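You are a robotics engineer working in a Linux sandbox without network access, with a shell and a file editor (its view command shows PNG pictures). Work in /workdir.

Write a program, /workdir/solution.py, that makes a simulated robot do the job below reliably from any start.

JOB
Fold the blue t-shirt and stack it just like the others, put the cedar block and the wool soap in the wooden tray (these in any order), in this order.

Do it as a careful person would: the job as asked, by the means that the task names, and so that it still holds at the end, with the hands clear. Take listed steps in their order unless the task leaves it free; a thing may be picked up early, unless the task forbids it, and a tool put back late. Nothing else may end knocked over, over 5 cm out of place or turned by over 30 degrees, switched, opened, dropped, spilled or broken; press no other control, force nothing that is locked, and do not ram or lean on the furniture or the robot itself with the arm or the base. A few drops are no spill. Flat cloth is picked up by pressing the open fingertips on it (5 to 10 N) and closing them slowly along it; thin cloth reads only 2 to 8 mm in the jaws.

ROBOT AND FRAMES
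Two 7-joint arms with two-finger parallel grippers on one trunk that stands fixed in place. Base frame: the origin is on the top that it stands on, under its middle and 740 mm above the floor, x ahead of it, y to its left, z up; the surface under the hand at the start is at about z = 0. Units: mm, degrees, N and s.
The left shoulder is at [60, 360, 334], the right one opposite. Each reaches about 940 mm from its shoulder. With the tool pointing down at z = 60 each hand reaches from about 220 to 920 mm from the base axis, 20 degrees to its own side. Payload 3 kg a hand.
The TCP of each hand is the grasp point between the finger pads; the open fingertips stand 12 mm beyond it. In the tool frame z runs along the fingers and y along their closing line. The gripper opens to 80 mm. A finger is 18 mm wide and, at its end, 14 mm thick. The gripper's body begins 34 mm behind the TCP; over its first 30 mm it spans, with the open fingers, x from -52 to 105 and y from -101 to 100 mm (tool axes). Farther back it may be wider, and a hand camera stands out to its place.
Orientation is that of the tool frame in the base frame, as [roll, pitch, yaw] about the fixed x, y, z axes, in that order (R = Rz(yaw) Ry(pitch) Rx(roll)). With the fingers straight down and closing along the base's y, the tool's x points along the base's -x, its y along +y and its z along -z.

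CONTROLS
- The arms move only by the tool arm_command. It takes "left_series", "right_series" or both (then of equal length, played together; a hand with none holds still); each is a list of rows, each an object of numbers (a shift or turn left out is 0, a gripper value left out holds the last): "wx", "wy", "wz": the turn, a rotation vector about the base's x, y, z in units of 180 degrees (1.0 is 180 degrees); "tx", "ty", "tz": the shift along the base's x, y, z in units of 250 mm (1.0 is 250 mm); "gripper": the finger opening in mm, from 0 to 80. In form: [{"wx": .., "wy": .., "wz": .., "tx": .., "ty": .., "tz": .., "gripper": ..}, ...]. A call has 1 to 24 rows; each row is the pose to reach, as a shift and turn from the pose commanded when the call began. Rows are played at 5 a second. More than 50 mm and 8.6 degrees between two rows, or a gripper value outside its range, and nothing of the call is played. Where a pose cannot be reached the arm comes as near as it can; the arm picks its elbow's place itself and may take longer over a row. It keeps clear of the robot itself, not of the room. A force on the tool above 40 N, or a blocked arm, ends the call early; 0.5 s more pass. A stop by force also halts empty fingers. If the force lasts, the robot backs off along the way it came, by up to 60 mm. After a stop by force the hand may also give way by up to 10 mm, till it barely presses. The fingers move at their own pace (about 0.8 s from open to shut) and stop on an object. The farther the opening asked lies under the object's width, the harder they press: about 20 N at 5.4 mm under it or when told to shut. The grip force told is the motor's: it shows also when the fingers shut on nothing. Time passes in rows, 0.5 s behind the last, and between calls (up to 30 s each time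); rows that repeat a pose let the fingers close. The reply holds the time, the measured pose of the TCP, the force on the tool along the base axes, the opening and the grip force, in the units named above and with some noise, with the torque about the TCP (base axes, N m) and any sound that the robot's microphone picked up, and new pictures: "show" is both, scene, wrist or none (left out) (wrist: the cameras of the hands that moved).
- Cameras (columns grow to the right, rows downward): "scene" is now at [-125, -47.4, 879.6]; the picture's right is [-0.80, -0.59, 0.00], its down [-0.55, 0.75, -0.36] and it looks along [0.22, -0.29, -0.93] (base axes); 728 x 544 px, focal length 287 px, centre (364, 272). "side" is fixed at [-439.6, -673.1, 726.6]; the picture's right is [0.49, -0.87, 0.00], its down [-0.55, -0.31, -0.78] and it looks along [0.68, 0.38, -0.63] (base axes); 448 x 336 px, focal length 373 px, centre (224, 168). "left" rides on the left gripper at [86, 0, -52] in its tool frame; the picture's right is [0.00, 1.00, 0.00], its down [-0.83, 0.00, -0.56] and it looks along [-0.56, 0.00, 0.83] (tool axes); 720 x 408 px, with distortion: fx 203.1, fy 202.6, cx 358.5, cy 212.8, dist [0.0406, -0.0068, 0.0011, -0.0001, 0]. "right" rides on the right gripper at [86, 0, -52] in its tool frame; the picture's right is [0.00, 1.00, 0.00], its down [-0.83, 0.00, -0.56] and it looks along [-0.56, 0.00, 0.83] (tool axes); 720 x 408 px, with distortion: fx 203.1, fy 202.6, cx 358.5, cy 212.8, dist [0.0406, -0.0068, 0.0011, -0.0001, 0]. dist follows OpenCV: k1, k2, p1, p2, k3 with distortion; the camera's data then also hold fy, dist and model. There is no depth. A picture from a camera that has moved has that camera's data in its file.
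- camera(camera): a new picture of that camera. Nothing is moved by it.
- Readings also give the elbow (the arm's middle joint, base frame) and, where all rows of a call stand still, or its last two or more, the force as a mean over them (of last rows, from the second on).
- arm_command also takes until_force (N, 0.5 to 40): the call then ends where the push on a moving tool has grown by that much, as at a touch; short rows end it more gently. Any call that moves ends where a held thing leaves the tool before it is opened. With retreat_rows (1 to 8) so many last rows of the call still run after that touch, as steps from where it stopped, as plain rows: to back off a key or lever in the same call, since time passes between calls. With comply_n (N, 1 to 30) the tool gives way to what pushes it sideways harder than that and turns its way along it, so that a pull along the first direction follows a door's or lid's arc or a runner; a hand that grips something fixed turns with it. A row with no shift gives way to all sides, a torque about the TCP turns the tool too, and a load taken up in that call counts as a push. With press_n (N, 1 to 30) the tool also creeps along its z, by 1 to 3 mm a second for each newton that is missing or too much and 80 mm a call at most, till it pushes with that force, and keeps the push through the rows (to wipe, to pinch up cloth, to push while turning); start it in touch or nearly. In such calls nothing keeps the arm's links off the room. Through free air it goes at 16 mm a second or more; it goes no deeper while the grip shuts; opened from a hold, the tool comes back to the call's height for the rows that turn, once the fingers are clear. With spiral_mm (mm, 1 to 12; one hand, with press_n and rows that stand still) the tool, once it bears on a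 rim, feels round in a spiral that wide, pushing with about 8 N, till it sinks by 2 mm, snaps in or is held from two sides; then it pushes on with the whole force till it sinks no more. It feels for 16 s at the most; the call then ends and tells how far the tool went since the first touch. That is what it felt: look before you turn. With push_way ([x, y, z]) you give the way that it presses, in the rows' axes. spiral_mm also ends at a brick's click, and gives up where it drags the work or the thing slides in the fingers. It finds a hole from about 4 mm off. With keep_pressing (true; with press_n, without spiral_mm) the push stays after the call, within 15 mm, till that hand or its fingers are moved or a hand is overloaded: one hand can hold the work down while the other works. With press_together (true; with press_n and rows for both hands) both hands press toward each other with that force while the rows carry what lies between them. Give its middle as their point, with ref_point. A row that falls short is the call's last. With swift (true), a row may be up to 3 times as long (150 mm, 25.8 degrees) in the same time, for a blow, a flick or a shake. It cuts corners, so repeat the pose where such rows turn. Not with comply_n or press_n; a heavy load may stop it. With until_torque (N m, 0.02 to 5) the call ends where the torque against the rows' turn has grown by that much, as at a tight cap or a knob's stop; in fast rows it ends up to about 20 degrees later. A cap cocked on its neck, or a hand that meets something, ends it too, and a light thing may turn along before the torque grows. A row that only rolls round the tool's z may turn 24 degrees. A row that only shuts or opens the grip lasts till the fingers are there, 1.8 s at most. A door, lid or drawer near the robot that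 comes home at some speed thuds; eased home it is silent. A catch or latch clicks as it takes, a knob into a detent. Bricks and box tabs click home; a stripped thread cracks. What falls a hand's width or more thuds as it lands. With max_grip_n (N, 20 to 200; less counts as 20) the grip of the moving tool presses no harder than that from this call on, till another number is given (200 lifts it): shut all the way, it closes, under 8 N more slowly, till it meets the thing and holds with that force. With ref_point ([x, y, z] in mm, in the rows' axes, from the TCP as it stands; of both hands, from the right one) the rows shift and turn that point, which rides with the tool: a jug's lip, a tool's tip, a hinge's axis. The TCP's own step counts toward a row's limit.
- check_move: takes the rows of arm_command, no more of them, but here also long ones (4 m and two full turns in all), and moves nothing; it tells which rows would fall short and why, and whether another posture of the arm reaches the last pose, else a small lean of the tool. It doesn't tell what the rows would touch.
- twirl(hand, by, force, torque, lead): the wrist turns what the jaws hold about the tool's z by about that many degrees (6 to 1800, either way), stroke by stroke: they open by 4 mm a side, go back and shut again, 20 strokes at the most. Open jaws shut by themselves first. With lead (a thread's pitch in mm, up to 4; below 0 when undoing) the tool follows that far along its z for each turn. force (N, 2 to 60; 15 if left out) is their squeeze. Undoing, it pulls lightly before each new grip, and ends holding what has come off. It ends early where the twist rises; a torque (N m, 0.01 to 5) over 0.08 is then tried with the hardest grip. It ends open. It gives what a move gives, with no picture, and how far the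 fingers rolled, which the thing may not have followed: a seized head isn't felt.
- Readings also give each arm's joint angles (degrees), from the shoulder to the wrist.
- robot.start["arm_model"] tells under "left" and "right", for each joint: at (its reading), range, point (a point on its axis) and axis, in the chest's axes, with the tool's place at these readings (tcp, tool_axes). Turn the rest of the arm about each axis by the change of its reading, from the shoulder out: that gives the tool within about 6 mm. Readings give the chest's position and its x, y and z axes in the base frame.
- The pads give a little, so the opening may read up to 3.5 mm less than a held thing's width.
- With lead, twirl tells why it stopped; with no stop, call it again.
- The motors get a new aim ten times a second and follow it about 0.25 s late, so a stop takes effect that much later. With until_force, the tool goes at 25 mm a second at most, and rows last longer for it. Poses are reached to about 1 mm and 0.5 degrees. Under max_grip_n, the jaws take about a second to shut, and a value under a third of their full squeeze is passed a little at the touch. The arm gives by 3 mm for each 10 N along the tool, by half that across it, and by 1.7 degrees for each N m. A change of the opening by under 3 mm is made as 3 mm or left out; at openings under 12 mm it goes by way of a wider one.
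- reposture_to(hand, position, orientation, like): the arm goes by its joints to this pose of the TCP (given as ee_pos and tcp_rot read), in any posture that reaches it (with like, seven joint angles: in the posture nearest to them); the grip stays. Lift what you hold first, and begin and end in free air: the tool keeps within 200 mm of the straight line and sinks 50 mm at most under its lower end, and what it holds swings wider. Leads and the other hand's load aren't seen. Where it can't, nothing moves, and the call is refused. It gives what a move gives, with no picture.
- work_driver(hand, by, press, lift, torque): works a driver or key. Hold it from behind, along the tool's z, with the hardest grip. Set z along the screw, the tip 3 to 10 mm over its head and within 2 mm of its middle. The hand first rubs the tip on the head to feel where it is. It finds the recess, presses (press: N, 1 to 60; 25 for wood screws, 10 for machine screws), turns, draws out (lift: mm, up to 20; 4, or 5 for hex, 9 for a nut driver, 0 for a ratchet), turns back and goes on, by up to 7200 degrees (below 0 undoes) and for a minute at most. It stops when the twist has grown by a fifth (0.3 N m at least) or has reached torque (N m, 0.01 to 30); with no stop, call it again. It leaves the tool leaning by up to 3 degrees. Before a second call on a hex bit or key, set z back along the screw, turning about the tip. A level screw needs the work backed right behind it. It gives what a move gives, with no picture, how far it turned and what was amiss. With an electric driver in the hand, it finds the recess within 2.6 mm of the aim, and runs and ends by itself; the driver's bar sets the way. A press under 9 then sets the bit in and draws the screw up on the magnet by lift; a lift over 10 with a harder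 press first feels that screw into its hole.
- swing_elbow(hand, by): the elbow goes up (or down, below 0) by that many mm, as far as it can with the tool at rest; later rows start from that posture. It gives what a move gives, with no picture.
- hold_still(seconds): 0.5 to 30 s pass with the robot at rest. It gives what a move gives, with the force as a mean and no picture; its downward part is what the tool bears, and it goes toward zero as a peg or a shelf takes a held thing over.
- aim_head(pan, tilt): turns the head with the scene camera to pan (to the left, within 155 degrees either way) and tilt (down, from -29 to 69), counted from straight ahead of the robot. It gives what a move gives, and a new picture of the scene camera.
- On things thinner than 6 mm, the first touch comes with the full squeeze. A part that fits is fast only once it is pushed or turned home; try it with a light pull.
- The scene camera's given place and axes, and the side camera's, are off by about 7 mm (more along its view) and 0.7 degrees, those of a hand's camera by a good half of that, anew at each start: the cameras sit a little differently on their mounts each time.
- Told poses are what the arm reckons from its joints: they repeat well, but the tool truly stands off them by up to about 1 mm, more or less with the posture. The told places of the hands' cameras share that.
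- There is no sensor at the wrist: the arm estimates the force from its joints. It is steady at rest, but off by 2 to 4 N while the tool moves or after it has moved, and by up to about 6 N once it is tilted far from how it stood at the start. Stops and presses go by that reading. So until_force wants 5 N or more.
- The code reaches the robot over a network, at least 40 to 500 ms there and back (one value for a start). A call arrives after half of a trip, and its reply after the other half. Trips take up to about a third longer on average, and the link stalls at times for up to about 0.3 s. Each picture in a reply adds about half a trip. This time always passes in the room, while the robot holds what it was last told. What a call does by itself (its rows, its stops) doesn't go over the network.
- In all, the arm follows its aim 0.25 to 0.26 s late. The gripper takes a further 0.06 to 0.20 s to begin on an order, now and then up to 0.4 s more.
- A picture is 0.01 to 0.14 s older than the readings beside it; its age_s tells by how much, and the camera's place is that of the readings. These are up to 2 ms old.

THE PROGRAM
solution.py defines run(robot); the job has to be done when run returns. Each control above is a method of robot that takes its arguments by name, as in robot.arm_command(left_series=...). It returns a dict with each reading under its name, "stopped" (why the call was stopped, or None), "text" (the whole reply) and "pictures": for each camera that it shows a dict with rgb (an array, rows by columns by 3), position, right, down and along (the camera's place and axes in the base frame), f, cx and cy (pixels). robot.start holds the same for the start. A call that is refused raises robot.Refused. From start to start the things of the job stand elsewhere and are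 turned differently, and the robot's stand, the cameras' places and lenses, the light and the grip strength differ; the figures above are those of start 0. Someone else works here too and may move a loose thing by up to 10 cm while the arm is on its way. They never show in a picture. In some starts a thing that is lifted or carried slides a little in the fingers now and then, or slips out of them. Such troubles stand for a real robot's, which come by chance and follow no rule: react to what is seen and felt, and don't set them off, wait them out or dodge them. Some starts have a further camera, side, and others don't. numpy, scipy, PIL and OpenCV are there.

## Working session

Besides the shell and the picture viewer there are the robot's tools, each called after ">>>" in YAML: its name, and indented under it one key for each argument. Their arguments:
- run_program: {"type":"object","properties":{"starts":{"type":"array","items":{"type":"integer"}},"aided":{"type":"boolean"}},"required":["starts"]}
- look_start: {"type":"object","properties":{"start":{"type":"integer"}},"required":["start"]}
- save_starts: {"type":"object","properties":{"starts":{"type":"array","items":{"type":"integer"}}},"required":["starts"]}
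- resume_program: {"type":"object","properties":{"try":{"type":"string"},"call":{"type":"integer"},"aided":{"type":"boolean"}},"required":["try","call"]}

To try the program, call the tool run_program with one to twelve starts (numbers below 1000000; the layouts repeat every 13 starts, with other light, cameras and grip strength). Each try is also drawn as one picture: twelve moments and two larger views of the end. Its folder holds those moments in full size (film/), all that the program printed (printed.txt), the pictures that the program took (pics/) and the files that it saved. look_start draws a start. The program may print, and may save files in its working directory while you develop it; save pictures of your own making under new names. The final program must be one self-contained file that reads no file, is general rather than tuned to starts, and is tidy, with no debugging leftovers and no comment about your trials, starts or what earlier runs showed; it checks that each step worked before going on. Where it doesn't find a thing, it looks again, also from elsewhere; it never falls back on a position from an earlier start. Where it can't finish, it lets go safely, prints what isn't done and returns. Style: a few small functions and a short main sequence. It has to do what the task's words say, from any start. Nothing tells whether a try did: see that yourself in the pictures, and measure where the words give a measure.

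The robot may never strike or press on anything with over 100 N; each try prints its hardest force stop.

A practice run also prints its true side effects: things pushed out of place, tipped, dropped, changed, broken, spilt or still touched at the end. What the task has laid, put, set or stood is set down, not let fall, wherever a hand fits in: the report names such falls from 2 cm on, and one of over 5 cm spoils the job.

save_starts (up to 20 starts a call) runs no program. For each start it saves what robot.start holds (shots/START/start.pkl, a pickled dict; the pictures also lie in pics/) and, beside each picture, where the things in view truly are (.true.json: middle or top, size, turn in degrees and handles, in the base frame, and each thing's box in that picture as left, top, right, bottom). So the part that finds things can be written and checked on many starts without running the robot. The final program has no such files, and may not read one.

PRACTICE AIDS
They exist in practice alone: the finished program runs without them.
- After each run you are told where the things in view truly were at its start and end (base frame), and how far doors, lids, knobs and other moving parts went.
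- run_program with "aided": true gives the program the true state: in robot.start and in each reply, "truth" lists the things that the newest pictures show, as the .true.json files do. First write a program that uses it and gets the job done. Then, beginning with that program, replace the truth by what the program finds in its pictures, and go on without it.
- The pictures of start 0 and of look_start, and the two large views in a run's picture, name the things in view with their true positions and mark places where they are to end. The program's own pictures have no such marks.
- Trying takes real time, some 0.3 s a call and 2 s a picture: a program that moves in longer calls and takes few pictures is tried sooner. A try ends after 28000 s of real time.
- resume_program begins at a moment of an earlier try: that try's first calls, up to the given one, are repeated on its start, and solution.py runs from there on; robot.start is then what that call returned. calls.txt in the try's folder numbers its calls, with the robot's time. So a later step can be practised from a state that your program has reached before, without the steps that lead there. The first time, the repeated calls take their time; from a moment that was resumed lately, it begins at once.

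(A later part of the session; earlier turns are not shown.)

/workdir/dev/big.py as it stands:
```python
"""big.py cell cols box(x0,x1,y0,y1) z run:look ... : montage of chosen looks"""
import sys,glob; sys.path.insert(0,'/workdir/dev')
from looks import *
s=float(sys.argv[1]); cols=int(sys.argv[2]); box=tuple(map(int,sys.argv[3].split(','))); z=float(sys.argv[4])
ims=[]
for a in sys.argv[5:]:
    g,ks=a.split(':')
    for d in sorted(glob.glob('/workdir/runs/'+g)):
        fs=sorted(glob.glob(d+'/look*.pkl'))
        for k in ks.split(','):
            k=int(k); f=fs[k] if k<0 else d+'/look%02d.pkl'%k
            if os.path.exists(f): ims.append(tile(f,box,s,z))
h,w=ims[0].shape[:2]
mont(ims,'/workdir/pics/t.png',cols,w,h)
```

View /workdir/runs/024_start69/film.png

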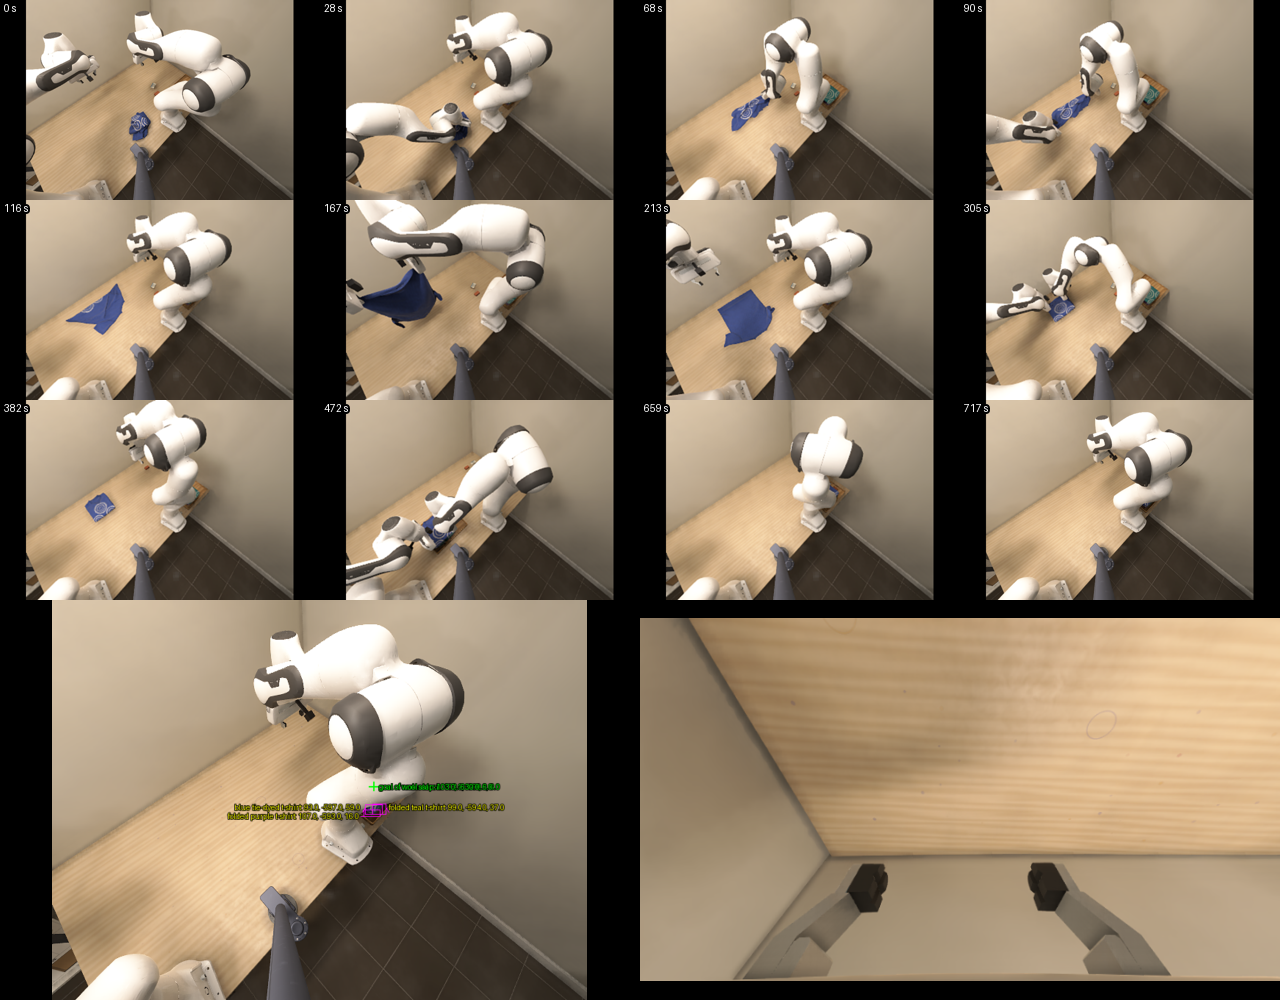

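```bash
cd /workdir && sed -n '/fold_side/,$p' runs/024_start69/log.txt | cut -c1-220 | head -230
```

```text
> fold_side  Shirt<centre=[438, 10] printed=[] print_area=0> Layout<shirt=Shirt<centre=[438, 10] printed=[] print_area=0> frame=Frame<centre=[648, -10] yaw=-4.8 axes=[[1, 0], [0, 1]]> length=427> left 
> scoop  {left:([359, 220],R,[0, 1]),right:([637, 126],R,[0, 1])} 
    #89 218   l [361, 242, 143] w42.0 f[1, 1, -1]
    #90 222   r [639, 149, 144] w41.6 f[-3, 2, 0]
    #91 224   l [362, 241, 48] w42.0 f[-1, 1, 0] r [641, 149, 50] w41.6 f[-4, 2, 2]
    #92 225   l [361, 241, 14] w42.0 f[0, 1, 5] r [640, 148, 15] w41.6 f[-1, 0, 2]
    #93 227   l [360, 221, 14] w2.4 f[0, 3, 3] r [638, 128, 15] w2.4 f[-1, 2, 4]
    #94 231   l [341, -2, 24] w2.4 f[1, 2, 1] r [630, 44, 25] w2.4 f[-1, 2, 2]
    #95 233   l [338, -32, 58] w24.4 f[-1, 1, 0] r [628, 14, 58] w23.8 f[-3, 0, 1]
    #96 234   l [338, -32, 160] w24.4 f[0, 1, -2] r [628, 14, 160] w23.8 f[0, -1, -1]
    #97 237 reposture_to  r [430, -480, 300] w23.8 f[-1, 1, 0]
    #98 240 reposture_to  l [431, 480, 301] w24.4 f[-1, 0, -1]
    #99 241   l [431, 480, 300] w80.0 f[-1, 1, -1]
    #100 244 reposture_to  l [510, 0, 420] w80.0 f[-1, 1, -2]
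LOOK 9 #101 [([[647, 18, 15], [632, -168, 14], [317, -193, 1], [323, -28, 14]], [226, 17, 4], 33.0)]
    #102 248 reposture_to  l [430, 481, 300] w80.0 f[0, 1, -1]
> fold_side  Shirt<centre=[439, -28] printed=[] print_area=0> Layout<shirt=Shirt<centre=[438, 10] printed=[] print_area=0> frame=Frame<centre=[648, -10] yaw=-4.8 axes=[[1, 0], [0, 1]]> length=427> right 
> scoop  {right:([341, -163],R,[0, -1]),left:([615, -138],R,[0, -1])} 
    #103 250   r [339, -185, 143] w41.8 f[-1, 0, -1]
    #104 254   l [613, -162, 143] w42.0 f[0, 1, -1]
    #105 256   l [614, -161, 48] w42.0 f[0, 0, -1] r [340, -185, 48] w41.8 f[-1, 0, 0]
    #106 257   l [613, -161, 14] w41.8 f[0, 1, 2] r [340, -184, 16] w41.6 f[-4, 0, 11]
    #107 259   l [615, -141, 15] w2.4 f[0, -2, 4] r [342, -164, 16] w3.4 f[-1, -2, 13]
    #108 263   l [621, -66, 24] w2.4 f[0, 1, 0] r [355, 5, 25] w3.4 f[-2, 1, 3]
    #109 265   l [624, -35, 58] w24.4 f[0, 0, -1] r [357, 35, 58] w25.4 f[-2, -1, 0]
    #110 266   l [623, -36, 159] w24.4 f[1, 1, -1] r [357, 35, 159] w25.4 f[-1, 2, -2]
    #111 269 reposture_to  l [430, 480, 300] w24.4 f[0, 1, 0]
    #112 272 reposture_to  r [429, -480, 300] w25.4 f[-2, 1, 0]
    #113 274   l [430, 480, 300] w80.0 f[0, 2, -1]
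    #114 276 reposture_to  l [510, 0, 420] w80.0 f[0, 1, -2]
LOOK 10 #115 [([[649, 15, 15], [643, -46, 14], [355, 14, 28], [323, -25, 10]], [226, 17, 3], 38.0)]
    #116 280 reposture_to  l [430, 480, 300] w80.0 f[0, 0, -2]
  layout Frame<centre=[652, -9] yaw=-3.61 axes=[[1, 0], [0, 1]]> len 430 widths [183, 185, 187, 185, 184, 179, 179, 177, 179, 183, 187] print 0.0 sleeves [-401, 92] [-393, -96]
> fold_in_half  Layout<shirt=Shirt<centre=[442, 4] printed=[] print_area=0> frame=Frame<centre=[652, -9] yaw=-3.61 axes=[[1, 0], [0, 1]]> length=430> 
> scoop  {left:((271,84.4),R,[-1, 0]),right:((262,-53.3),R,[-1, 0])} 15 46 
    #117 283   l [246, 86, 145] w45.8 f[0, 2, -1]
    #118 286   r [238, -52, 145] w46.4 f[-1, 0, -1]
    #119 288   l [246, 85, 50] w45.8 f[0, 1, 0] r [238, -52, 50] w46.4 f[-2, -1, -1]
    #120 290   l [247, 85, 17] w45.8 f[-1, -1, 4] r [239, -51, 17] w46.2 f[0, 0, 6]
    #121 292   l [269, 84, 17] w0.0 f[-3, 0, 6] r [261, -52, 17] w2.4 f[-1, -1, 5]
    #122 294   l [250, 86, 49] w53.2 f[0, 0, 0]
    #123 294   l [250, 86, 49] w53.2 f[0, 0, 0]
    #124 296   l [250, 85, 17] w53.2 f[-2, 2, 8]
    #125 298   l [276, 84, 17] w1.6 f[-3, 0, 9]
    #126 300   l [246, 86, 24] w1.4 f[1, -1, -1] r [238, -52, 24] w2.4 f[-1, 2, 0]
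    #127 305   l [622, 63, 37] w1.4 f[0, 0, -1] r [615, -75, 36] w2.4 f[0, -1, 1]
    #128 307   l [643, 60, 70] w23.4 f[1, -1, -1] r [643, -77, 70] w24.4 f[0, 0, 1]
> see_packet  
    #129 308   l [643, 61, 160] w23.4 f[-1, 1, 0] r [643, -77, 160] w24.4 f[0, -1, 0]
    #130 310 reposture_to  r [430, -480, 300] w24.4 f[-1, -1, 0]
    #131 313 reposture_to  l [430, 480, 300] w23.4 f[0, 0, -1]
    #132 315   l [430, 480, 300] w80.0 f[0, 0, -1]
    #133 318 reposture_to  l [530, 1, 300] w80.0 f[1, 1, -2]
LOOK 11 #134 [([[630, 24, 14], [626, -42, 9], [508, -74, 15], [571, 7, 9]], [662, -9, 5], 35.0)]
    #135 322 reposture_to  l [430, 480, 300] w80.0 f[1, 0, 0]
  layout Frame<centre=[650, -10] yaw=-4.23 axes=[[1, 0], [0, 1]]> len 212 widths [189, 193, 189, 185, 183] print 4876.0 sleeves [-204, 91] [-184, -92]
< see_packet Layout<shirt=Shirt<centre=[545, -1] print_area=4876> frame=Frame<centre=[650, -10] yaw=-4.23 axes=[[1, 0], [0, 1]]> length=212>
> set_aside  cedar block 
> pick  cedar block (380,-470) 
    #136 323   r [430, -480, 300] w79.6 f[-1, 0, 0]
    #137 324 reposture_to  r [380, -470, 260] w79.6 f[-4, -1, 2]
LOOK 12 #138 [([[630, 24, 14], [626, -42, 9], [508, -74, 15], [571, 7, 9]], [662, -9, 5], 35.0)]
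> things_in pic (380,-470) 
< things_in {cedar block:Frame<centre=[284, -445] yaw=90 axes=[[0, 1], [-1, 0]]>,wool soap:Frame<centre=[366, -484] yaw=110 axes=[[0, 1], [-1, 0]]>}
    #139 328 reposture_to  r [283, -445, 130] w79.6 f[-1, 2, 1]
LOOK 13 #140 [([[630, 24, 14], [626, -42, 9], [508, -74, 15], [571, 7, 9]], [662, -9, 5], 35.0)]
> things_in pic [284, -445] 
< things_in {cedar block:Frame<centre=[283, -442] yaw=90 axes=[[0, 1], [-1, 0]]>,wool soap:Frame<centre=[370, -482] yaw=110 axes=[[0, 1], [-1, 0]]>}
    #141 330   r [284, -442, 50] w75.6 f[-2, 2, 0]
    #142 332   r [283, -443, 20] w75.6 f[-1, 1, -1]
    #143 334   r [283, -443, 20] w49.6 f[-2, 1, -1]
< pick -22.8
> carry  ((590,-600)) R 0 
    #144 338   r [590, -600, 51] w49.6 f[-3, 1, 0]
    #145 340   r [590, -600, 20] w49.6 f[-1, 1, -2]
    #146 341   r [590, -600, 20] w65.6 f[-2, 1, -2]
    #147 342   r [590, -600, 150] w65.6 f[-2, 1, -2]
< carry True
> set_aside  wool soap 
> pick  wool soap (380,-470) 
    #148 344   r [430, -480, 300] w65.6 f[-1, 1, -2]
    #149 346 reposture_to  r [430, -480, 300] w65.6 f[-2, 0, 0]
    #150 348   r [430, -480, 300] w79.6 f[-2, 0, 0]
    #151 349 reposture_to  r [380, -470, 260] w79.6 f[-2, 0, 0]
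LOOK 14 #152 [([[630, 24, 14], [626, -42, 9], [508, -74, 15], [571, 7, 9]], [662, -9, 5], 35.0)]
> things_in pic (380,-470) 
< things_in {wool soap:Frame<centre=[366, -484] yaw=110 axes=[[0, 1], [-1, 0]]>}
    #153 351 reposture_to  r [366, -484, 129] w79.6 f[-2, 1, 0]
LOOK 15 #154 [([[630, 24, 14], [626, -42, 9], [508, -74, 15], [571, 7, 9]], [662, -9, 5], 35.0)]
> things_in pic [366, -484] 
< things_in {wool soap:Frame<centre=[367, -482] yaw=115 axes=[[0, 1], [-1, 0]]>}
    #155 354   r [367, -481, 50] w79.6 f[-3, 1, 0]
    #156 356   r [366, -481, 21] w79.6 f[-3, 1, -1]
    #157 358   r [366, -481, 21] w56.2 f[-3, 1, -1]
< pick -7
> carry  ((590,-700)) R 0 
    #158 361   r [590, -700, 52] w56.2 f[-1, 1, 0]
    #159 364  STOP(stopped in row 4 (right hand): the force on the tool changed by as much as was asked; the commanded pose now l) r [590, -700, 21] w56.2 f[-2, 0, 0]
    #160 365   r [590, -700, 21] w72.2 f[-3, 1, -1]
    #161 366   r [589, -700, 150] w72.2 f[-4, 3, -1]
< carry True
> see_tray  (150,-620) 
    #162 368   r [429, -480, 300] w72.2 f[-3, 1, 1]
    #163 370 reposture_to  r [430, -480, 300] w72.2 f[-1, 1, 0]
    #164 371   r [430, -480, 300] w80.0 f[-1, 1, 0]
    #165 373 reposture_to  r [210, -620, 330] w80.0 f[0, 3, -1]
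LOOK 16 #166 [([[630, 24, 14], [626, -42, 9], [508, -74, 15], [571, 7, 9]], [662, -9, 5], 35.0)]
< see_tray (Frame<centre=[103, -668] yaw=0 axes=[[1, 0], [0, 1]]>,pic)
> stack_in_tray  [103, -632] 
> see_packet  
    #167 382   r [430, -480, 300] w80.0 f[-2, 0, 0]
    #168 384 reposture_to  r [430, -480, 300] w80.0 f[-1, 1, 0]
    #169 387 reposture_to  l [530, 1, 300] w80.0 f[0, 2, -2]
LOOK 17 #170 [([[630, 24, 14], [626, -42, 9], [508, -74, 15], [571, 7, 9]], [662, -9, 5], 35.0)]
    #171 391 reposture_to  l [430, 479, 300] w80.0 f[1, 0, -2]
  layout Frame<centre=[650, -9] yaw=-4.2 axes=[[1, 0], [0, 1]]> len 211 widths [189, 191, 189, 185, 183] print 4892.0 sleeves [-204, 91] [-184, -92]
< see_packet Layout<shirt=Shirt<centre=[546, -1] print_area=4892> frame=Frame<centre=[650, -9] yaw=-4.2 axes=[[1, 0], [0, 1]]> length=211>
> see_tray  [103, -632] 
    #172 393 reposture_to  r [163, -630, 330] w80.0 f[-2, 2, -1]
LOOK 18 #173 [([[630, 24, 14], [626, -42, 9], [508, -74, 15], [571, 7, 9]], [662, -9, 5], 35.0)]
< see_tray (Frame<centre=[103, -668] yaw=0 axes=[[1, 0], [0, 1]]>,pic)
> move_tray  Frame<centre=[103, -668] yaw=0 axes=[[1, 0], [0, 1]]> (264,-29.8) 
> slide_tray  Frame<centre=[103, -668] yaw=0 axes=[[1, 0], [0, 1]]> (Frame<centre=[286, -630] yaw=0 axes=[[1, 0], [0, 1]]>,Frame<centre=[286, -170] yaw=0 axes=[[1, 0], [0, 1]]>,Frame<centre=[264, -30] yaw=0 axes=[[1, 0],
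    #174 402 reposture_to  r [236, -720, 200] w80.0 f[-1, 1, 0]
    #175 404   r [236, -720, 55] w29.6 f[-3, 0, 0]
    #176 406   r [235, -720, 24] w29.6 f[-1, 0, 0]
    #177 407   r [235, -720, 24] w5.8 f[0, 0, 0]
    #178 413   r [418, -542, 24] w5.8 f[-1, 0, 1]
    #179 418   r [416, -209, 24] w5.8 f[0, -1, -1]
    #180 421   r [396, -82, 24] w6.0 f[-1, -1, 1]
    #181 422   r [396, -82, 24] w23.8 f[-1, 0, 1]
    #182 424   r [396, -82, 180] w23.8 f[-2, 1, 0]
> see_tray  [266, 8] 
    #183 427 reposture_to  r [430, -480, 300] w23.8 f[-4, 2, 1]
    #184 429   r [430, -480, 300] w80.0 f[-3, 2, 1]
    #185 433 reposture_to  r [327, 8, 329] w80.0 f[-1, 2, 0]
LOOK 19 #186 [([[630, 24, 14], [626, -42, 9], [508, -74, 15], [571, 7, 9]], [662, -9, 5], 35.0)]
< see_tray (Frame<centre=[263, -32] yaw=1 axes=[[1, 0], [0, 1]]>,pic)
< move_tray (Frame<centre=[263, -32] yaw=1 axes=[[1, 0], [0, 1]]>,pic)
> stack  Frame<centre=[263, -32] yaw=1 axes=[[1, 0], [0, 1]]> pic 
> extent pic Frame<centre=[263, -32] yaw=1 axes=[[1, 0], [0, 1]]> 40 is_cloth 
< extent [[-113, -53], [101, 126]]
> see_packet  
    #187 442 reposture_to  r [430, -480, 300] w80.0 f[-3, 1, 0]
    #188 445 reposture_to  l [530, 1, 300] w80.0 f[0, 0, -2]
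LOOK 20 #189 [([[630, 24, 14], [626, -42, 9], [508, -74, 15], [571, 7, 9]], [662, -9, 5], 35.0)]
    #190 448 reposture_to  l [430, 481, 300] w80.0 f[0, 1, -1]
  layout Frame<centre=[650, -9] yaw=-4.21 axes=[[1, 0], [0, 1]]> len 212 widths [189, 193, 189, 185, 183] print 5028.0 sleeves [-204, 91] [-184, -92]
< see_packet Layout<shirt=Shirt<centre=[545, -1] print_area=5028> frame=Frame<centre=[650, -9] yaw=-4.21 axes=[[1, 0], [0, 1]]> length=212>
> draw_onto  Layout<shirt=Shirt<centre=[545, -1] print_area=5028> frame=Frame<centre=[650, -9] yaw=-4.21 axes=[[1, 0], [0, 1]]> length=212> Frame<centre=[256, 5] yaw=1 axes=[[1, 0], [0, 1]]> 
> scoop  {left:((474,72.8),R,[-1, 0]),right:((464,-64.9),R,[-1, 0])} 18 46 
    #191 452   l [449, 74, 148] w46.0 f[-1, 0, -1]
    #192 455   r [440, -63, 148] w46.0 f[-2, 1, 0]
    #193 457   l [449, 73, 54] w46.0 f[0, 0, -2] r [439, -62, 53] w46.0 f[-1, 2, -1]
    #194 459   l [450, 73, 21] w45.8 f[0, 0, 6] r [440, -62, 21] w45.8 f[-3, 0, 7]
    #195 461   l [472, 70, 22] w8.4 f[-3, 1, 7] r [462, -63, 21] w8.8 f[-5, 2, 8]
    #196 468   l [203, 71, 87] w7.6 f[1, 0, -1] ODD [-39, 26, 80, 166, -45, 19, -4] r [205, -65, 86] w8.0 f[0, 2, 0]
    #197 469   l [186, 70, 74] w7.6 f[2, 1, 0] ODD [-28, 20, 73, 168, -37, 12, -7] r [188, -66, 75] w8.0 f[0, 2, 0]
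    #198 471   l [155, 71, 108] w37.6 f[-1, 1, -2] ODD [-51, 23, 102, 172, -34, 17, -4] r [158, -66, 108] w38.0 f[1, 0, -1]
    #199 472   l [199, 70, 161] w37.6 f[0, 2, -2] ODD [-67, 36, 113, 168, -36, 36, -6] r [187, -66, 160] w38.0 f[-1, 2, 0]
    #200 477 reposture_to  l [430, 479, 301] w37.6 f[0, 1, -1]
    #201 479 reposture_to  r [430, -480, 300] w38.0 f[-2, 2, 0]
> see_tray  [263, -32] 
    #202 480   r [430, -480, 300] w79.6 f[-2, 2, 1]
    #203 484 reposture_to  r [323, -31, 330] w79.6 f[-2, 3, 0]
LOOK 21 #204 [([[341, 35, 62], [343, -32, 62], [234, -74, 59], [292, 14, 55]], [371, 3, 49], 77.0)]
< see_tray (Frame<centre=[262, -34] yaw=1 axes=[[1, 0], [0, 1]]>,pic)
> extent pic Frame<centre=[262, -34] yaw=1 axes=[[1, 0], [0, 1]]> 68 is_blue 
< extent [[-105, -64], [104, 131]]
< stack True
> see_tray  [263, -32] 
    #205 492 reposture_to  r [430, -480, 300] w79.6 f[-2, -1, 0]
    #206 496 reposture_to  r [322, -31, 330] w79.6 f[-1, 2, -2]
LOOK 22 #207 [([[341, 35, 62], [343, -32, 62], [234, -74, 59], [292, 14, 55]], [371, 3, 49], 77.0)]
< see_tray (Frame<centre=[262, -34] yaw=1 axes=[[1, 0], [0, 1]]>,pic)
> move_tray  Frame<centre=[262, -34] yaw=1 axes=[[1, 0], [0, 1]]> [103, -632] 
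> slide_tray  Frame<centre=[262, -34] yaw=1 axes=[[1, 0], [0, 1]]> (Frame<centre=[286, -170] yaw=0 axes=[[1, 0], [0, 1]]>,Frame<centre=[286, -630] yaw=0 axes=[[1, 0], [0, 1]]>,Frame<centre=[103, -632] yaw=0 axes=[[1, 0],
    #208 505 reposture_to  r [396, -120, 200] w79.6 f[-1, 0, 0]
    #209 506   r [396, -119, 54] w29.6 f[-3, 1, 1]
    #210 508   r [395, -119, 24] w29.6 f[-3, 2, 1]
    #211 510   r [395, -119, 24] w5.8 f[-2, 2, 1]
    #212 515   r [418, -439, 24] w5.8 f[-2, 3, 1]
    #213 521   r [366, -718, 24] w5.8 f[-1, 0, 1]
    #214 524   r [234, -719, 24] w5.8 f[0, 0, 2]
    #215 525   r [234, -719, 24] w23.8 f[-2, 1, 2]
    #216 526   r [234, -719, 179] w23.8 f[-1, 0, 0]
> see_tray  [105, -630] 
    #217 528   r [430, -479, 300] w23.8 f[-2, 0, 0]
    #218 532 reposture_to  r [430, -480, 300] w23.8 f[-2, 0, 1]
    #219 534   r [430, -480, 300] w80.0 f[-2, 0, 1]
    #220 535 reposture_to  r [164, -630, 331] w80.0 f[-2, 1, 0]
LOOK 23 #221 [([[182, -565, 62], [182, -632, 62], [73, -672, 59], [132, -585, 55]], [211, -597, 49], 77.0)]
< see_tray (Frame<centre=[102, -631] yaw=0 axes=[[1, 0], [0, 1]]>,pic)
< move_tray (Frame<centre=[102, -631] yaw=0 axes=[[1, 0], [0, 1]]>,pic)
< stack_in_tray True
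> put_in_tray  cedar block [103, -632] 
> see_in_tray  [103, -632] 
> see_tray  [103, -632] 
    #222 544   r [430, -481, 299] w80.0 f[-3, 2, -2]
    #223 546 reposture_to  r [430, -480, 300] w80.0 f[0, 2, 0]
    #224 548 reposture_to  r [163, -630, 330] w80.0 f[-1, 2, 0]
LOOK 24 #225 [([[182, -565, 62], [182, -632, 62], [73, -672, 59], [132, -585, 55]], [211, -597, 49], 77.0)]
< see_tray (Frame<centre=[103, -631] yaw=0 axes=[[1, 0], [0, 1]]>,pic)
    #226 554 reposture_to  r [173, -681, 220] w80.0 f[-1, 1, 1]
LOOK 25 #227 [([[182, -565, 62], [182, -632, 62], [73, -672, 59], [132, -585, 55]], [211, -597, 49], 77.0)]
> things_in pic [103, -631] 6 
< things_in {}
< see_in_tray (Frame<centre=[103, -631] yaw=0 axes=[[1, 0], [0, 1]]>,{})
> pick  cedar block (590,-600) 10 
    #228 558   r [430, -479, 299] w80.0 f[-2, 1, 0]
    #229 559 reposture_to  r [430, -480, 300] w80.0 f[-1, 1, -1]
    #230 562 reposture_to  r [590, -600, 260] w80.0 f[-1, 1, 1]
LOOK 26 #231 [([[182, -565, 62], [182, -632, 62], [73, -672, 59], [132, -585, 55]], [211, -597, 49], 77.0)]
> things_in pic (590,-600) 
< things_in {cedar block:Frame<centre=[590, -602] yaw=90 axes=[[0, 1], [-1, 0]]>,wool soap:Frame<centre=[588, -701] yaw=90 axes=[[0, 1], [-1, 0]]>}
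    #232 564 reposture_to  r [590, -602, 130] w80.0 f[-2, 1, 1]
LOOK 27 #233 [([[182, -565, 62], [182, -632, 62], [73, -672, 59], [132, -585, 55]], [211, -597, 49], 77.0)]
> things_in pic [590, -602] 
< things_in {cedar block:Frame<centre=[589, -601] yaw=90 axes=[[0, 1], [-1, 0]]>,wool soap:Frame<centre=[588, -700] yaw=85 axes=[[0, 1], [-1, 0]]>}
    #234 566   r [588, -601, 49] w76.0 f[-3, 2, 0]
    #235 568   r [589, -601, 20] w76.0 f[-3, 2, 0]
    #236 570   r [589, -601, 20] w49.4 f[-3, 2, 0]
< pick -10
> carry  ([453, -631],[353, -731],[58, -731]) R 6 
    #237 575   r [254, -731, 50] w49.4 f[0, 1, -2]
    #238 578   r [57, -730, 51] w49.4 f[-3, 2, 0]
    #239 579   r [57, -730, 26] w49.4 f[-2, 0, 0]
    #240 580   r [57, -730, 25] w65.4 f[-2, 0, 0]
    #241 582   r [57, -730, 150] w65.4 f[-2, 0, -2]
< carry True
```

```bash
cd /workdir && for s in 65 66 67 68 69; do echo $s $(ls runs/024_start$s/look*.pkl | wc -l); grep -A1 "^LOOK" runs/024_start$s/log.txt | grep -B1 "things_in pic .* 6" | grep LOOK | cut -d' ' -f2 | tr '\n' ' '; echo; done; python3 dev/big.py 0.9 3 -60,290,-800,-440 68 '024*65:-1' '024*66:-1' '024*67:-1' '024*68:29' '024*69:31'
```

```text
65 59
49 53 55 59 
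66 96
70 74 76 80 84 88 92 96 
67 79
53 57 59 63 67 71 75 79 
68 38
26 30 32 36 
69 40
25 29 31 35 39 
```

```bash
cd /workdir && python3 dev/big.py 0.9 4 -60,290,-800,-440 68 '024*65:58,59' '024*66:95,96' '024*67:78,79' '024*68:35,36' '024*69:34,35'
```

```text
(no output)
```

View /workdir/pics/t.png

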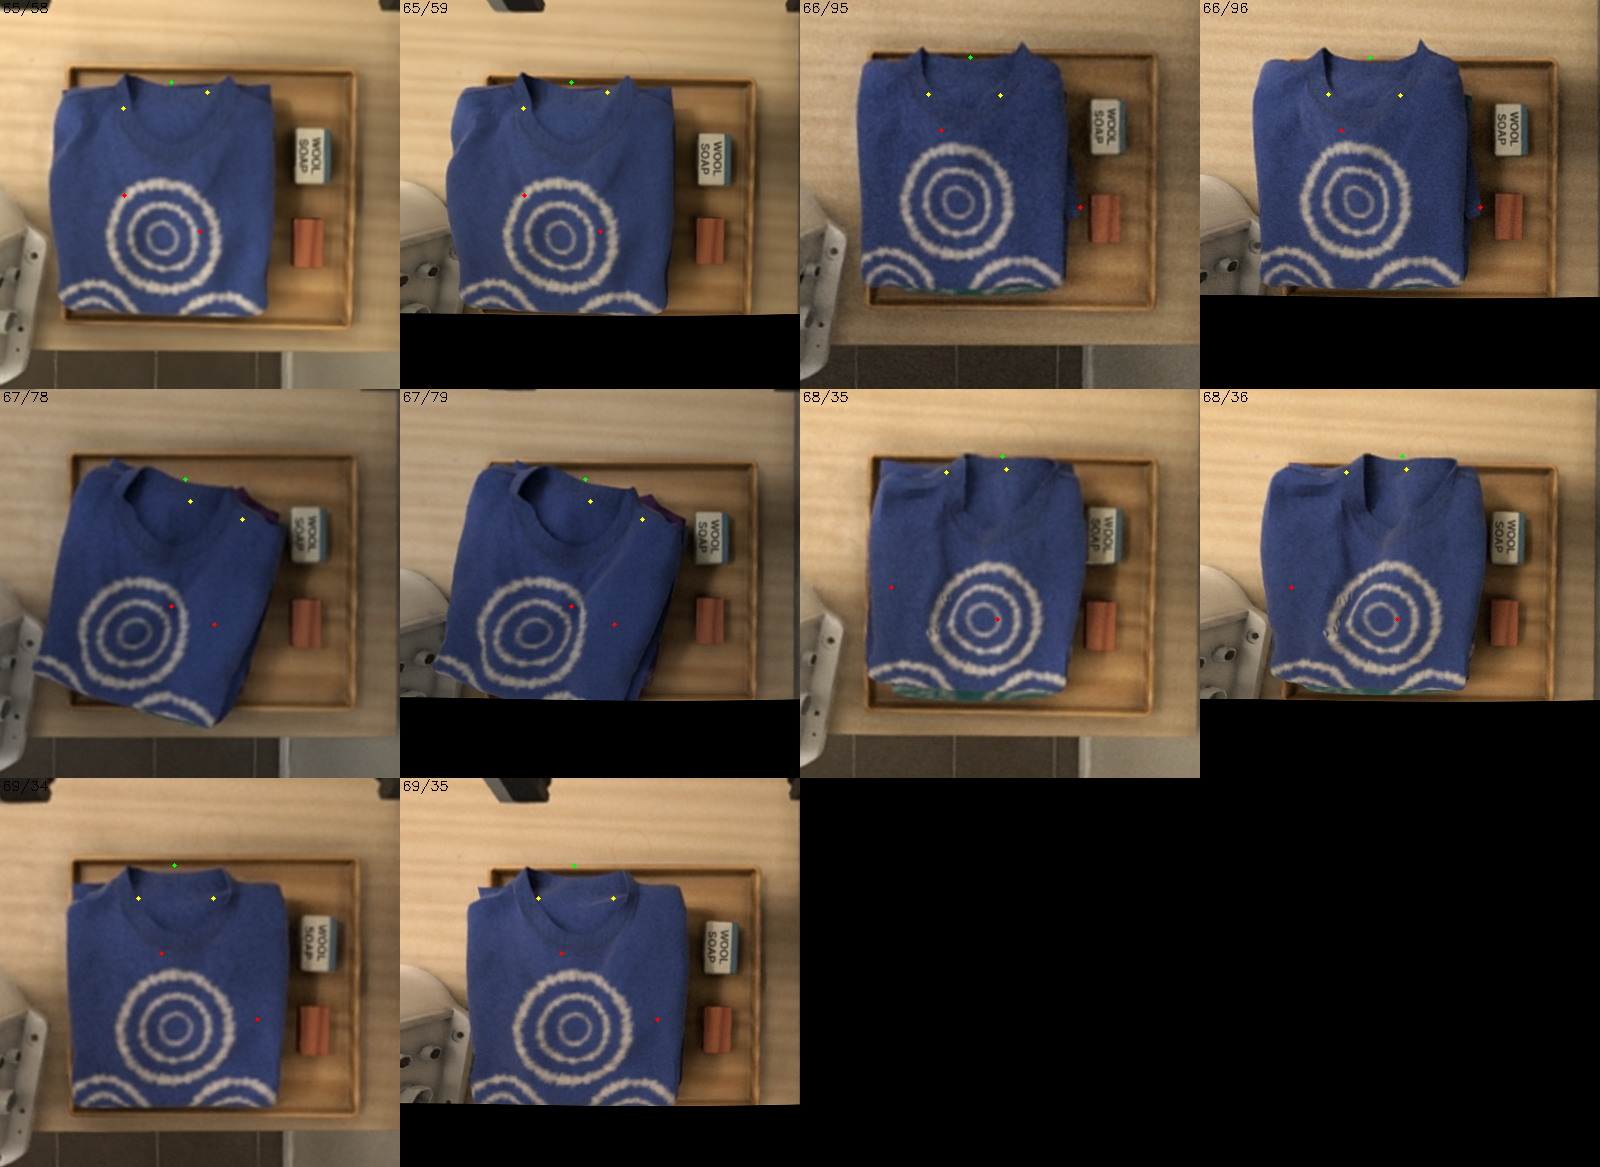

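```bash
cd /workdir && ls runs/024_start65 | head -20; sed -n 115,121p runs/024_start65/calls.txt | cut -c1-600; cat dev/kin.py; cat dev/k2.py | head -40
```

```text
calls.txt
film
film.png
log.txt
look01.pkl
look02.pkl
look03.pkl
look04.pkl
look05.pkl
look06.pkl
look07.pkl
look08.pkl
look09.pkl
look10.pkl
look11.pkl
look12.pkl
look13.pkl
look14.pkl
look15.pkl
look16.pkl
115 262.0 s camera
116 265.1 s reposture_to
117 268.6 s arm_command
118 273.6 s arm_command
119 277.9 s arm_command
120 279.2 s arm_command
121 280.5 s arm_command
import pickle, numpy as np
from scipy.spatial.transform import Rotation as Rot
S=pickle.load(open('/workdir/shots/0/start.pkl','rb'))
M=S['arm_model']; CH=np.array([0,0,334.])
def rodr(a,t):
    K=np.array([[0,-a[2],a[1]],[a[2],0,-a[0]],[-a[1],a[0],0]])
    return np.eye(3)+np.sin(t)*K+(1-np.cos(t))*K@K
def fk(h,q):
    m=M[h]; R=np.eye(3); t=np.zeros(3); pts=[]; axs=[]
    for i in range(7):
        a=np.array(m['axis'][i]); a=a/np.linalg.norm(a); p=np.array(m['point'][i])
        pts.append(R@p+t+CH); axs.append(R@a)
        Ri=rodr(a,np.radians(q[i]-m['at'][i]))
        t=R@(p-Ri@p)+t; R=R@Ri
    return R@np.array(m['tcp'])+t+CH, R@np.array(m['tool_axes']).T, np.array(pts), np.array(axs)
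def ik(h,p,R,q0,iters=100,ns=0.02):
    rng=np.array(M[h]['range']); q=np.array(q0,float); Rm=R.as_matrix(); mid=rng.mean(1); half=(rng[:,1]-rng[:,0])/2
    for k in range(iters):
        P,Rc,pts,axs=fk(h,q)
        e=np.r_[(p-P)/300,Rot.from_matrix(Rm@Rc.T).as_rotvec()]
        J=np.vstack([np.cross(axs,P-pts).T/300,axs.T])
        w=np.ones(7)
        for _ in range(3):
            Jw=J*w
            Ji=Jw.T@np.linalg.inv(Jw@Jw.T+1e-4*np.eye(6))
            g=-((q-mid)/half)**5*ns*5; g[2]-=ns*np.radians(q[2])
            if k>iters-15: g*=0
            dq=np.degrees(Ji@e+(np.eye(7)-Ji@Jw)@(g*w))
            blk=((q>=rng[:,1]-1e-6)&(dq>0))|((q<=rng[:,0]+1e-6)&(dq<0))
            if not (blk&(w>0)).any(): break
            w[blk]=0
        dq*=min(1,10/max(1e-9,np.abs(dq).max()))
        q=np.clip(q+dq,rng[:,0],rng[:,1])
        if np.abs(dq).max()<0.01: break
    P,Rc,pts,axs=fk(h,q)
    return q,np.linalg.norm(p-P),np.degrees(Rot.from_matrix(Rm@Rc.T).magnitude()),pts
def down(yaw=0.0, tilt=0.0):
    return (Rot.from_euler("z", yaw, degrees=True) * Rot.from_euler("y", 180 - tilt, degrees=True))
HOME={'left':[16.6,-36.2,-17.6,148.8,-11.3,66.6,6.8],'right':[-27.6,-44.1,-0.9,152.9,-0.7,71.3,-28.1]}
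def follow(h,ways,q=None,verbose=True):
    q=np.array(HOME[h] if q is None else q,float)
    P,Rc,_,_=fk(h,q); R0=Rot.from_matrix(Rc)
    for p,R in ways:
        p=np.array(p,float); rv=(R*R0.inv()).as_rotvec()
        n=int(max(1,np.linalg.norm(p-P)/40,np.degrees(np.linalg.norm(rv))/10)); worst=0
        for i in range(1,n+1):
            q,e,a,pts=ik(h,P+(p-P)*i/n,Rot.from_rotvec(rv*i/n)*R0,q,iters=30); worst=max(worst,e)
        if verbose: print(h,p,'err %.1f %.1f worst %.1f'%(e,a,worst),np.round(q).astype(int),'elbow',np.round(pts[3]),'wrist',np.round(pts[4]))
        P,R0=p,R
    return q
import sys,glob; sys.path.insert(0,'/workdir/dev')
import kin
exec(''.join(open(f).read() for f in sorted(glob.glob('/workdir/src/[a-w]_*.py'))))
np.set_printoptions(precision=0,suppress=True)
def chk(stages):
    for h in HANDS:
        kin.follow(h,[s[h] for s in stages],HOME_JOINTS)
edge=Frame((145,-20),0)
st=[abreast((450,0),138,150),abreast((450,0),138,18)]
st+=[abreast(edge.world((u,0)),138,48+z,0,roll) for u,z,roll in ((230, 60, 0), (130, 60, -5), (50, 45, -12), (24, 26, -12),(-6,26,-12),(-6,60,-12))]
chk(st)
print(st[-1]['left'][1].apply([0,0,1]),st[-1]['right'][1].apply([0,0,1]))
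```

```bash
cd /workdir && for s in 64 65 66 67 68; do echo "=== $s"; grep -E "^(> (fold|fold_well|stack|lift_off|draw_onto|fold_in_half|move_tray) |< (TROUBLE fold |stack |extent|see_packet))" runs/024_start$s/log.txt | sed -e 's/axes=\[\[[-0-9, ]*\], \[[-0-9, ]*\]\]//g' -e 's/Layout<shirt=Shirt//g' -e 's/printed=\[\]//' | cut -c1-170; done
```

```text
=== 64
> fold_well  
> fold  
> fold_in_half  <centre=[423, 4]  print_area=0> frame=Frame<centre=[630, 21] yaw=4.93 > length=414> 
< see_packet <centre=[549, 19] print_area=4200> frame=Frame<centre=[649, 23] yaw=3.58 > length=202>
< TROUBLE fold the shirt is not folded neatly
> fold  
> fold_in_half  <centre=[430, 9]  print_area=0> frame=Frame<centre=[640, 8] yaw=-0.169 > length=424> 
< see_packet <centre=[548, 9] print_area=4484> frame=Frame<centre=[652, 17] yaw=3.57 > length=210>
< see_packet <centre=[548, 9] print_area=4500> frame=Frame<centre=[652, 16] yaw=3.26 > length=208>
> move_tray  Frame<centre=[124, -663] yaw=1 > (269,-31.5) 
> stack  Frame<centre=[264, -30] yaw=1 > pic 
< extent [[-116, -54], [104, 128]]
< see_packet <centre=[547, 9] print_area=4648> frame=Frame<centre=[652, 17] yaw=3.38 > length=210>
> draw_onto  <centre=[547, 9] print_area=4648> frame=Frame<centre=[652, 17] yaw=3.38 > length=210> Frame<centre=[258, 7] yaw=1 > 
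< extent [[-109, -52], [104, 154]]
< stack False
> lift_off  Frame<centre=[264, -30] yaw=1 > 
> move_tray  Frame<centre=[264, -30] yaw=1 > [125, -630] 
> fold_well  
> fold  
> fold_in_half  <centre=[426, 14]  print_area=0> frame=Frame<centre=[624, 4] yaw=-2.84 > length=406> 
< see_packet <centre=[549, 7] print_area=4612> frame=Frame<centre=[649, 0] yaw=-3.91 > length=200>
< see_packet <centre=[549, 7] print_area=4564> frame=Frame<centre=[649, 0] yaw=-3.86 > length=200>
> move_tray  Frame<centre=[122, -631] yaw=0 > (274,-26) 
> stack  Frame<centre=[267, -28] yaw=1 > pic 
< extent [[-116, -54], [104, 130]]
< see_packet <centre=[549, 8] print_area=4756> frame=Frame<centre=[649, 0] yaw=-3.73 > length=200>
> draw_onto  <centre=[549, 8] print_area=4756> frame=Frame<centre=[649, 0] yaw=-3.73 > length=200> Frame<centre=[261, 9] yaw=1 > 
< extent [[-111, -52], [101, 150]]
< stack False
> lift_off  Frame<centre=[267, -28] yaw=1 > 
> move_tray  Frame<centre=[270, -27] yaw=1 > [125, -630] 
> fold_well  
> fold  
> fold_in_half  <centre=[427, 9]  print_area=0> frame=Frame<centre=[642, 0] yaw=-2.46 > length=427> 
< see_packet <centre=[551, 6] print_area=4932> frame=Frame<centre=[656, 6] yaw=-0.4 > length=208>
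< see_packet <centre=[551, 6] print_area=5040> frame=Frame<centre=[656, 6] yaw=-0.31 > length=210>
> move_tray  Frame<centre=[122, -631] yaw=0 > (271,-28.6) 
> stack  Frame<centre=[267, -31] yaw=1 > pic 
< extent [[-117, -54], [102, 128]]
< see_packet <centre=[551, 6] print_area=5188> frame=Frame<centre=[656, 6] yaw=-0.539 > length=210>
> draw_onto  <centre=[551, 6] print_area=5188> frame=Frame<centre=[656, 6] yaw=-0.539 > length=210> Frame<centre=[259, 6] yaw=1 > 
< extent [[-111, -49], [103, 152]]
< stack False
> lift_off  Frame<centre=[267, -31] yaw=1 > 
> move_tray  Frame<centre=[266, -31] yaw=1 > [125, -630] 
> fold_well  
> fold  
< TROUBLE fold the shirt could not be laid flat
> fold  
> fold_in_half  <centre=[401, 102]  print_area=0> frame=Frame<centre=[606, 96] yaw=-1.44 > length=426> 
< TROUBLE fold a move was cut short: out of reach
> fold  
< TROUBLE fold a fold was cut short
> fold  
> fold_in_half  <centre=[431, 7]  print_area=0> frame=Frame<centre=[618, 22] yaw=5.27 > length=397> 
< see_packet <centre=[549, 17] print_area=4352> frame=Frame<centre=[645, 33] yaw=9.71 > length=199>
=== 65
> fold_well  
> fold  
> fold_in_half  <centre=[437, 1]  print_area=0> frame=Frame<centre=[648, -7] yaw=-1.55 > length=433> 
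< TROUBLE fold a move was cut short: stopped in row 3 (left hand): the arm was blocked (arm near the other arm); the commanded pose is now the measured one
> fold  
> fold_in_half  <centre=[417, 31]  print_area=0> frame=Frame<centre=[622, 39] yaw=2.62 > length=424> 
< TROUBLE fold a fold was cut short
> fold  
> fold_in_half  <centre=[429, 16]  print_area=0> frame=Frame<centre=[636, -5] yaw=-5.44 > length=427> 
< see_packet <centre=[542, 8] print_area=4916> frame=Frame<centre=[646, 1] yaw=-3.91 > length=208>
< see_packet <centre=[542, 8] print_area=4856> frame=Frame<centre=[644, 1] yaw=-3.93 > length=207>
> move_tray  Frame<centre=[114, -623] yaw=4 > (263,-26) 
> stack  Frame<centre=[263, -28] yaw=0 > pic 
< extent [[-114, -52], [101, 128]]
< see_packet <centre=[542, 8] print_area=5060> frame=Frame<centre=[645, 1] yaw=-3.94 > length=207>
> draw_onto  <centre=[542, 8] print_area=5060> frame=Frame<centre=[645, 1] yaw=-3.94 > length=207> Frame<centre=[257, 10] yaw=0 > 
< extent [[-103, -56], [104, 140]]
< stack True
> move_tray  Frame<centre=[262, -28] yaw=0 > [113, -630] 
=== 66
> fold_well  
> fold  
> fold_in_half  <centre=[434, 8]  print_area=0> frame=Frame<centre=[646, 24] yaw=4.45 > length=431> 
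< see_packet <centre=[552, 16] print_area=5420> frame=Frame<centre=[656, 28] yaw=5.73 > length=212>
< see_packet <centre=[551, 17] print_area=5608> frame=Frame<centre=[656, 28] yaw=5.94 > length=212>
> move_tray  Frame<centre=[124, -617] yaw=0 > (270,-29.6) 
> stack  Frame<centre=[273, -31] yaw=0 > pic 
< extent [[-114, -52], [101, 128]]
< see_packet <centre=[551, 17] print_area=5936> frame=Frame<centre=[656, 28] yaw=5.88 > length=212>
> draw_onto  <centre=[551, 17] print_area=5936> frame=Frame<centre=[656, 28] yaw=5.88 > length=212> Frame<centre=[267, 7] yaw=0 > 
< extent [[-60, -47], [142, 160]]
< stack False
> lift_off  Frame<centre=[273, -31] yaw=0 > 
> move_tray  Frame<centre=[273, -31] yaw=0 > [124, -630] 
> fold_well  
> fold  
> fold_in_half  <centre=[437, 19]  print_area=0> frame=Frame<centre=[646, -4] yaw=-6.53 > length=434> 
< TROUBLE fold a move was cut short: out of reach
> fold  
> fold_in_half  <centre=[425, -2]  print_area=0> frame=Frame<centre=[634, -8] yaw=-1.61 > length=430> 
< TROUBLE fold a move was cut short: stopped in row 3 (left hand): the arm was blocked (arm near the other arm); the commanded pose is now the measured one
> fold  
> fold_in_half  <centre=[441, -9]  print_area=0> frame=Frame<centre=[652, -16] yaw=-2.11 > length=430> 
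< see_packet <centre=[557, -11] print_area=5652> frame=Frame<centre=[662, -11] yaw=-0.0765 > length=210>
< see_packet <centre=[557, -11] print_area=5652> frame=Frame<centre=[662, -11] yaw=-0.0765 > length=210>
> move_tray  Frame<centre=[130, -629] yaw=0 > (277,-46) 
> stack  Frame<centre=[280, -48] yaw=0 > pic 
< extent [[-110, -52], [103, 126]]
< see_packet <centre=[557, -11] print_area=6028> frame=Frame<centre=[662, -11] yaw=-0.0766 > length=210>
> draw_onto  <centre=[557, -11] print_area=6028> frame=Frame<centre=[662, -11] yaw=-0.0766 > length=210> Frame<centre=[276, -10] yaw=0 > 
< extent [[-98, -59], [113, 136]]
< stack True
> move_tray  Frame<centre=[280, -47] yaw=0 > [124, -630] 
=== 67
> fold_well  
> fold  
> fold_in_half  <centre=[441, -8]  print_area=0> frame=Frame<centre=[652, 4] yaw=3.33 > length=436> 
< see_packet <centre=[548, 4] print_area=4688> frame=Frame<centre=[650, 14] yaw=4.93 > length=209>
< see_packet <centre=[548, 5] print_area=4740> frame=Frame<centre=[650, 13] yaw=4.71 > length=209>
> move_tray  Frame<centre=[115, -643] yaw=-5 > (267,-39.8) 
> stack  Frame<centre=[268, -41] yaw=0 > pic 
< extent [[-114, -52], [101, 126]]
< see_packet <centre=[548, 5] print_area=5036> frame=Frame<centre=[650, 14] yaw=4.85 > length=209>
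> draw_onto  <centre=[548, 5] print_area=5036> frame=Frame<centre=[650, 14] yaw=4.85 > length=209> Frame<centre=[262, -4] yaw=0 > 
< extent [[-88, -43], [134, 149]]
< stack False
> lift_off  Frame<centre=[268, -41] yaw=0 > 
> move_tray  Frame<centre=[269, -41] yaw=0 > [117, -630] 
> fold_well  
> fold  
> fold_in_half  <centre=[434, -11]  print_area=0> frame=Frame<centre=[646, 1] yaw=3.28 > length=431> 
< see_packet <centre=[551, -2] print_area=3996> frame=Frame<centre=[654, 7] yaw=5.32 > length=213>
< see_packet <centre=[551, -2] print_area=4092> frame=Frame<centre=[654, 7] yaw=5.2 > length=214>
> move_tray  Frame<centre=[119, -629] yaw=-1 > (266,-46) 
> stack  Frame<centre=[268, -46] yaw=0 > pic 
< extent [[-108, -72], [110, 110]]
< see_packet <centre=[551, -2] print_area=4300> frame=Frame<centre=[654, 7] yaw=5.15 > length=214>
> draw_onto  <centre=[551, -2] print_area=4300> frame=Frame<centre=[654, 7] yaw=5.15 > length=214> Frame<centre=[269, -27] yaw=0 > 
< extent [[-96, -72], [113, 120]]
< stack True
> move_tray  Frame<centre=[268, -46] yaw=0 > [117, -630] 
=== 68
> fold_well  
> fold  
> fold_in_half  <centre=[420, 6]  print_area=0> frame=Frame<centre=[630, -16] yaw=-6.21 > length=435> 
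< see_packet <centre=[533, -6] print_area=4544> frame=Frame<centre=[637, -15] yaw=-6.32 > length=210>
< see_packet <centre=[533, -6] print_area=4572> frame=Frame<centre=[636, -15] yaw=-6.31 > length=210>
> move_tray  Frame<centre=[111, -648] yaw=0 > (252,-28.2) 
> stack  Frame<centre=[255, -31] yaw=0 > pic 
< extent [[-112, -52], [100, 126]]
< see_packet <centre=[532, -5] print_area=4844> frame=Frame<centre=[636, -15] yaw=-6.31 > length=210>
> draw_onto  <centre=[532, -5] print_area=4844> frame=Frame<centre=[636, -15] yaw=-6.31 > length=210> Frame<centre=[249, 6] yaw=0 > 
< extent [[-97, -67], [112, 125]]
< stack True
> move_tray  Frame<centre=[255, -29] yaw=0 > [110, -630] 
```

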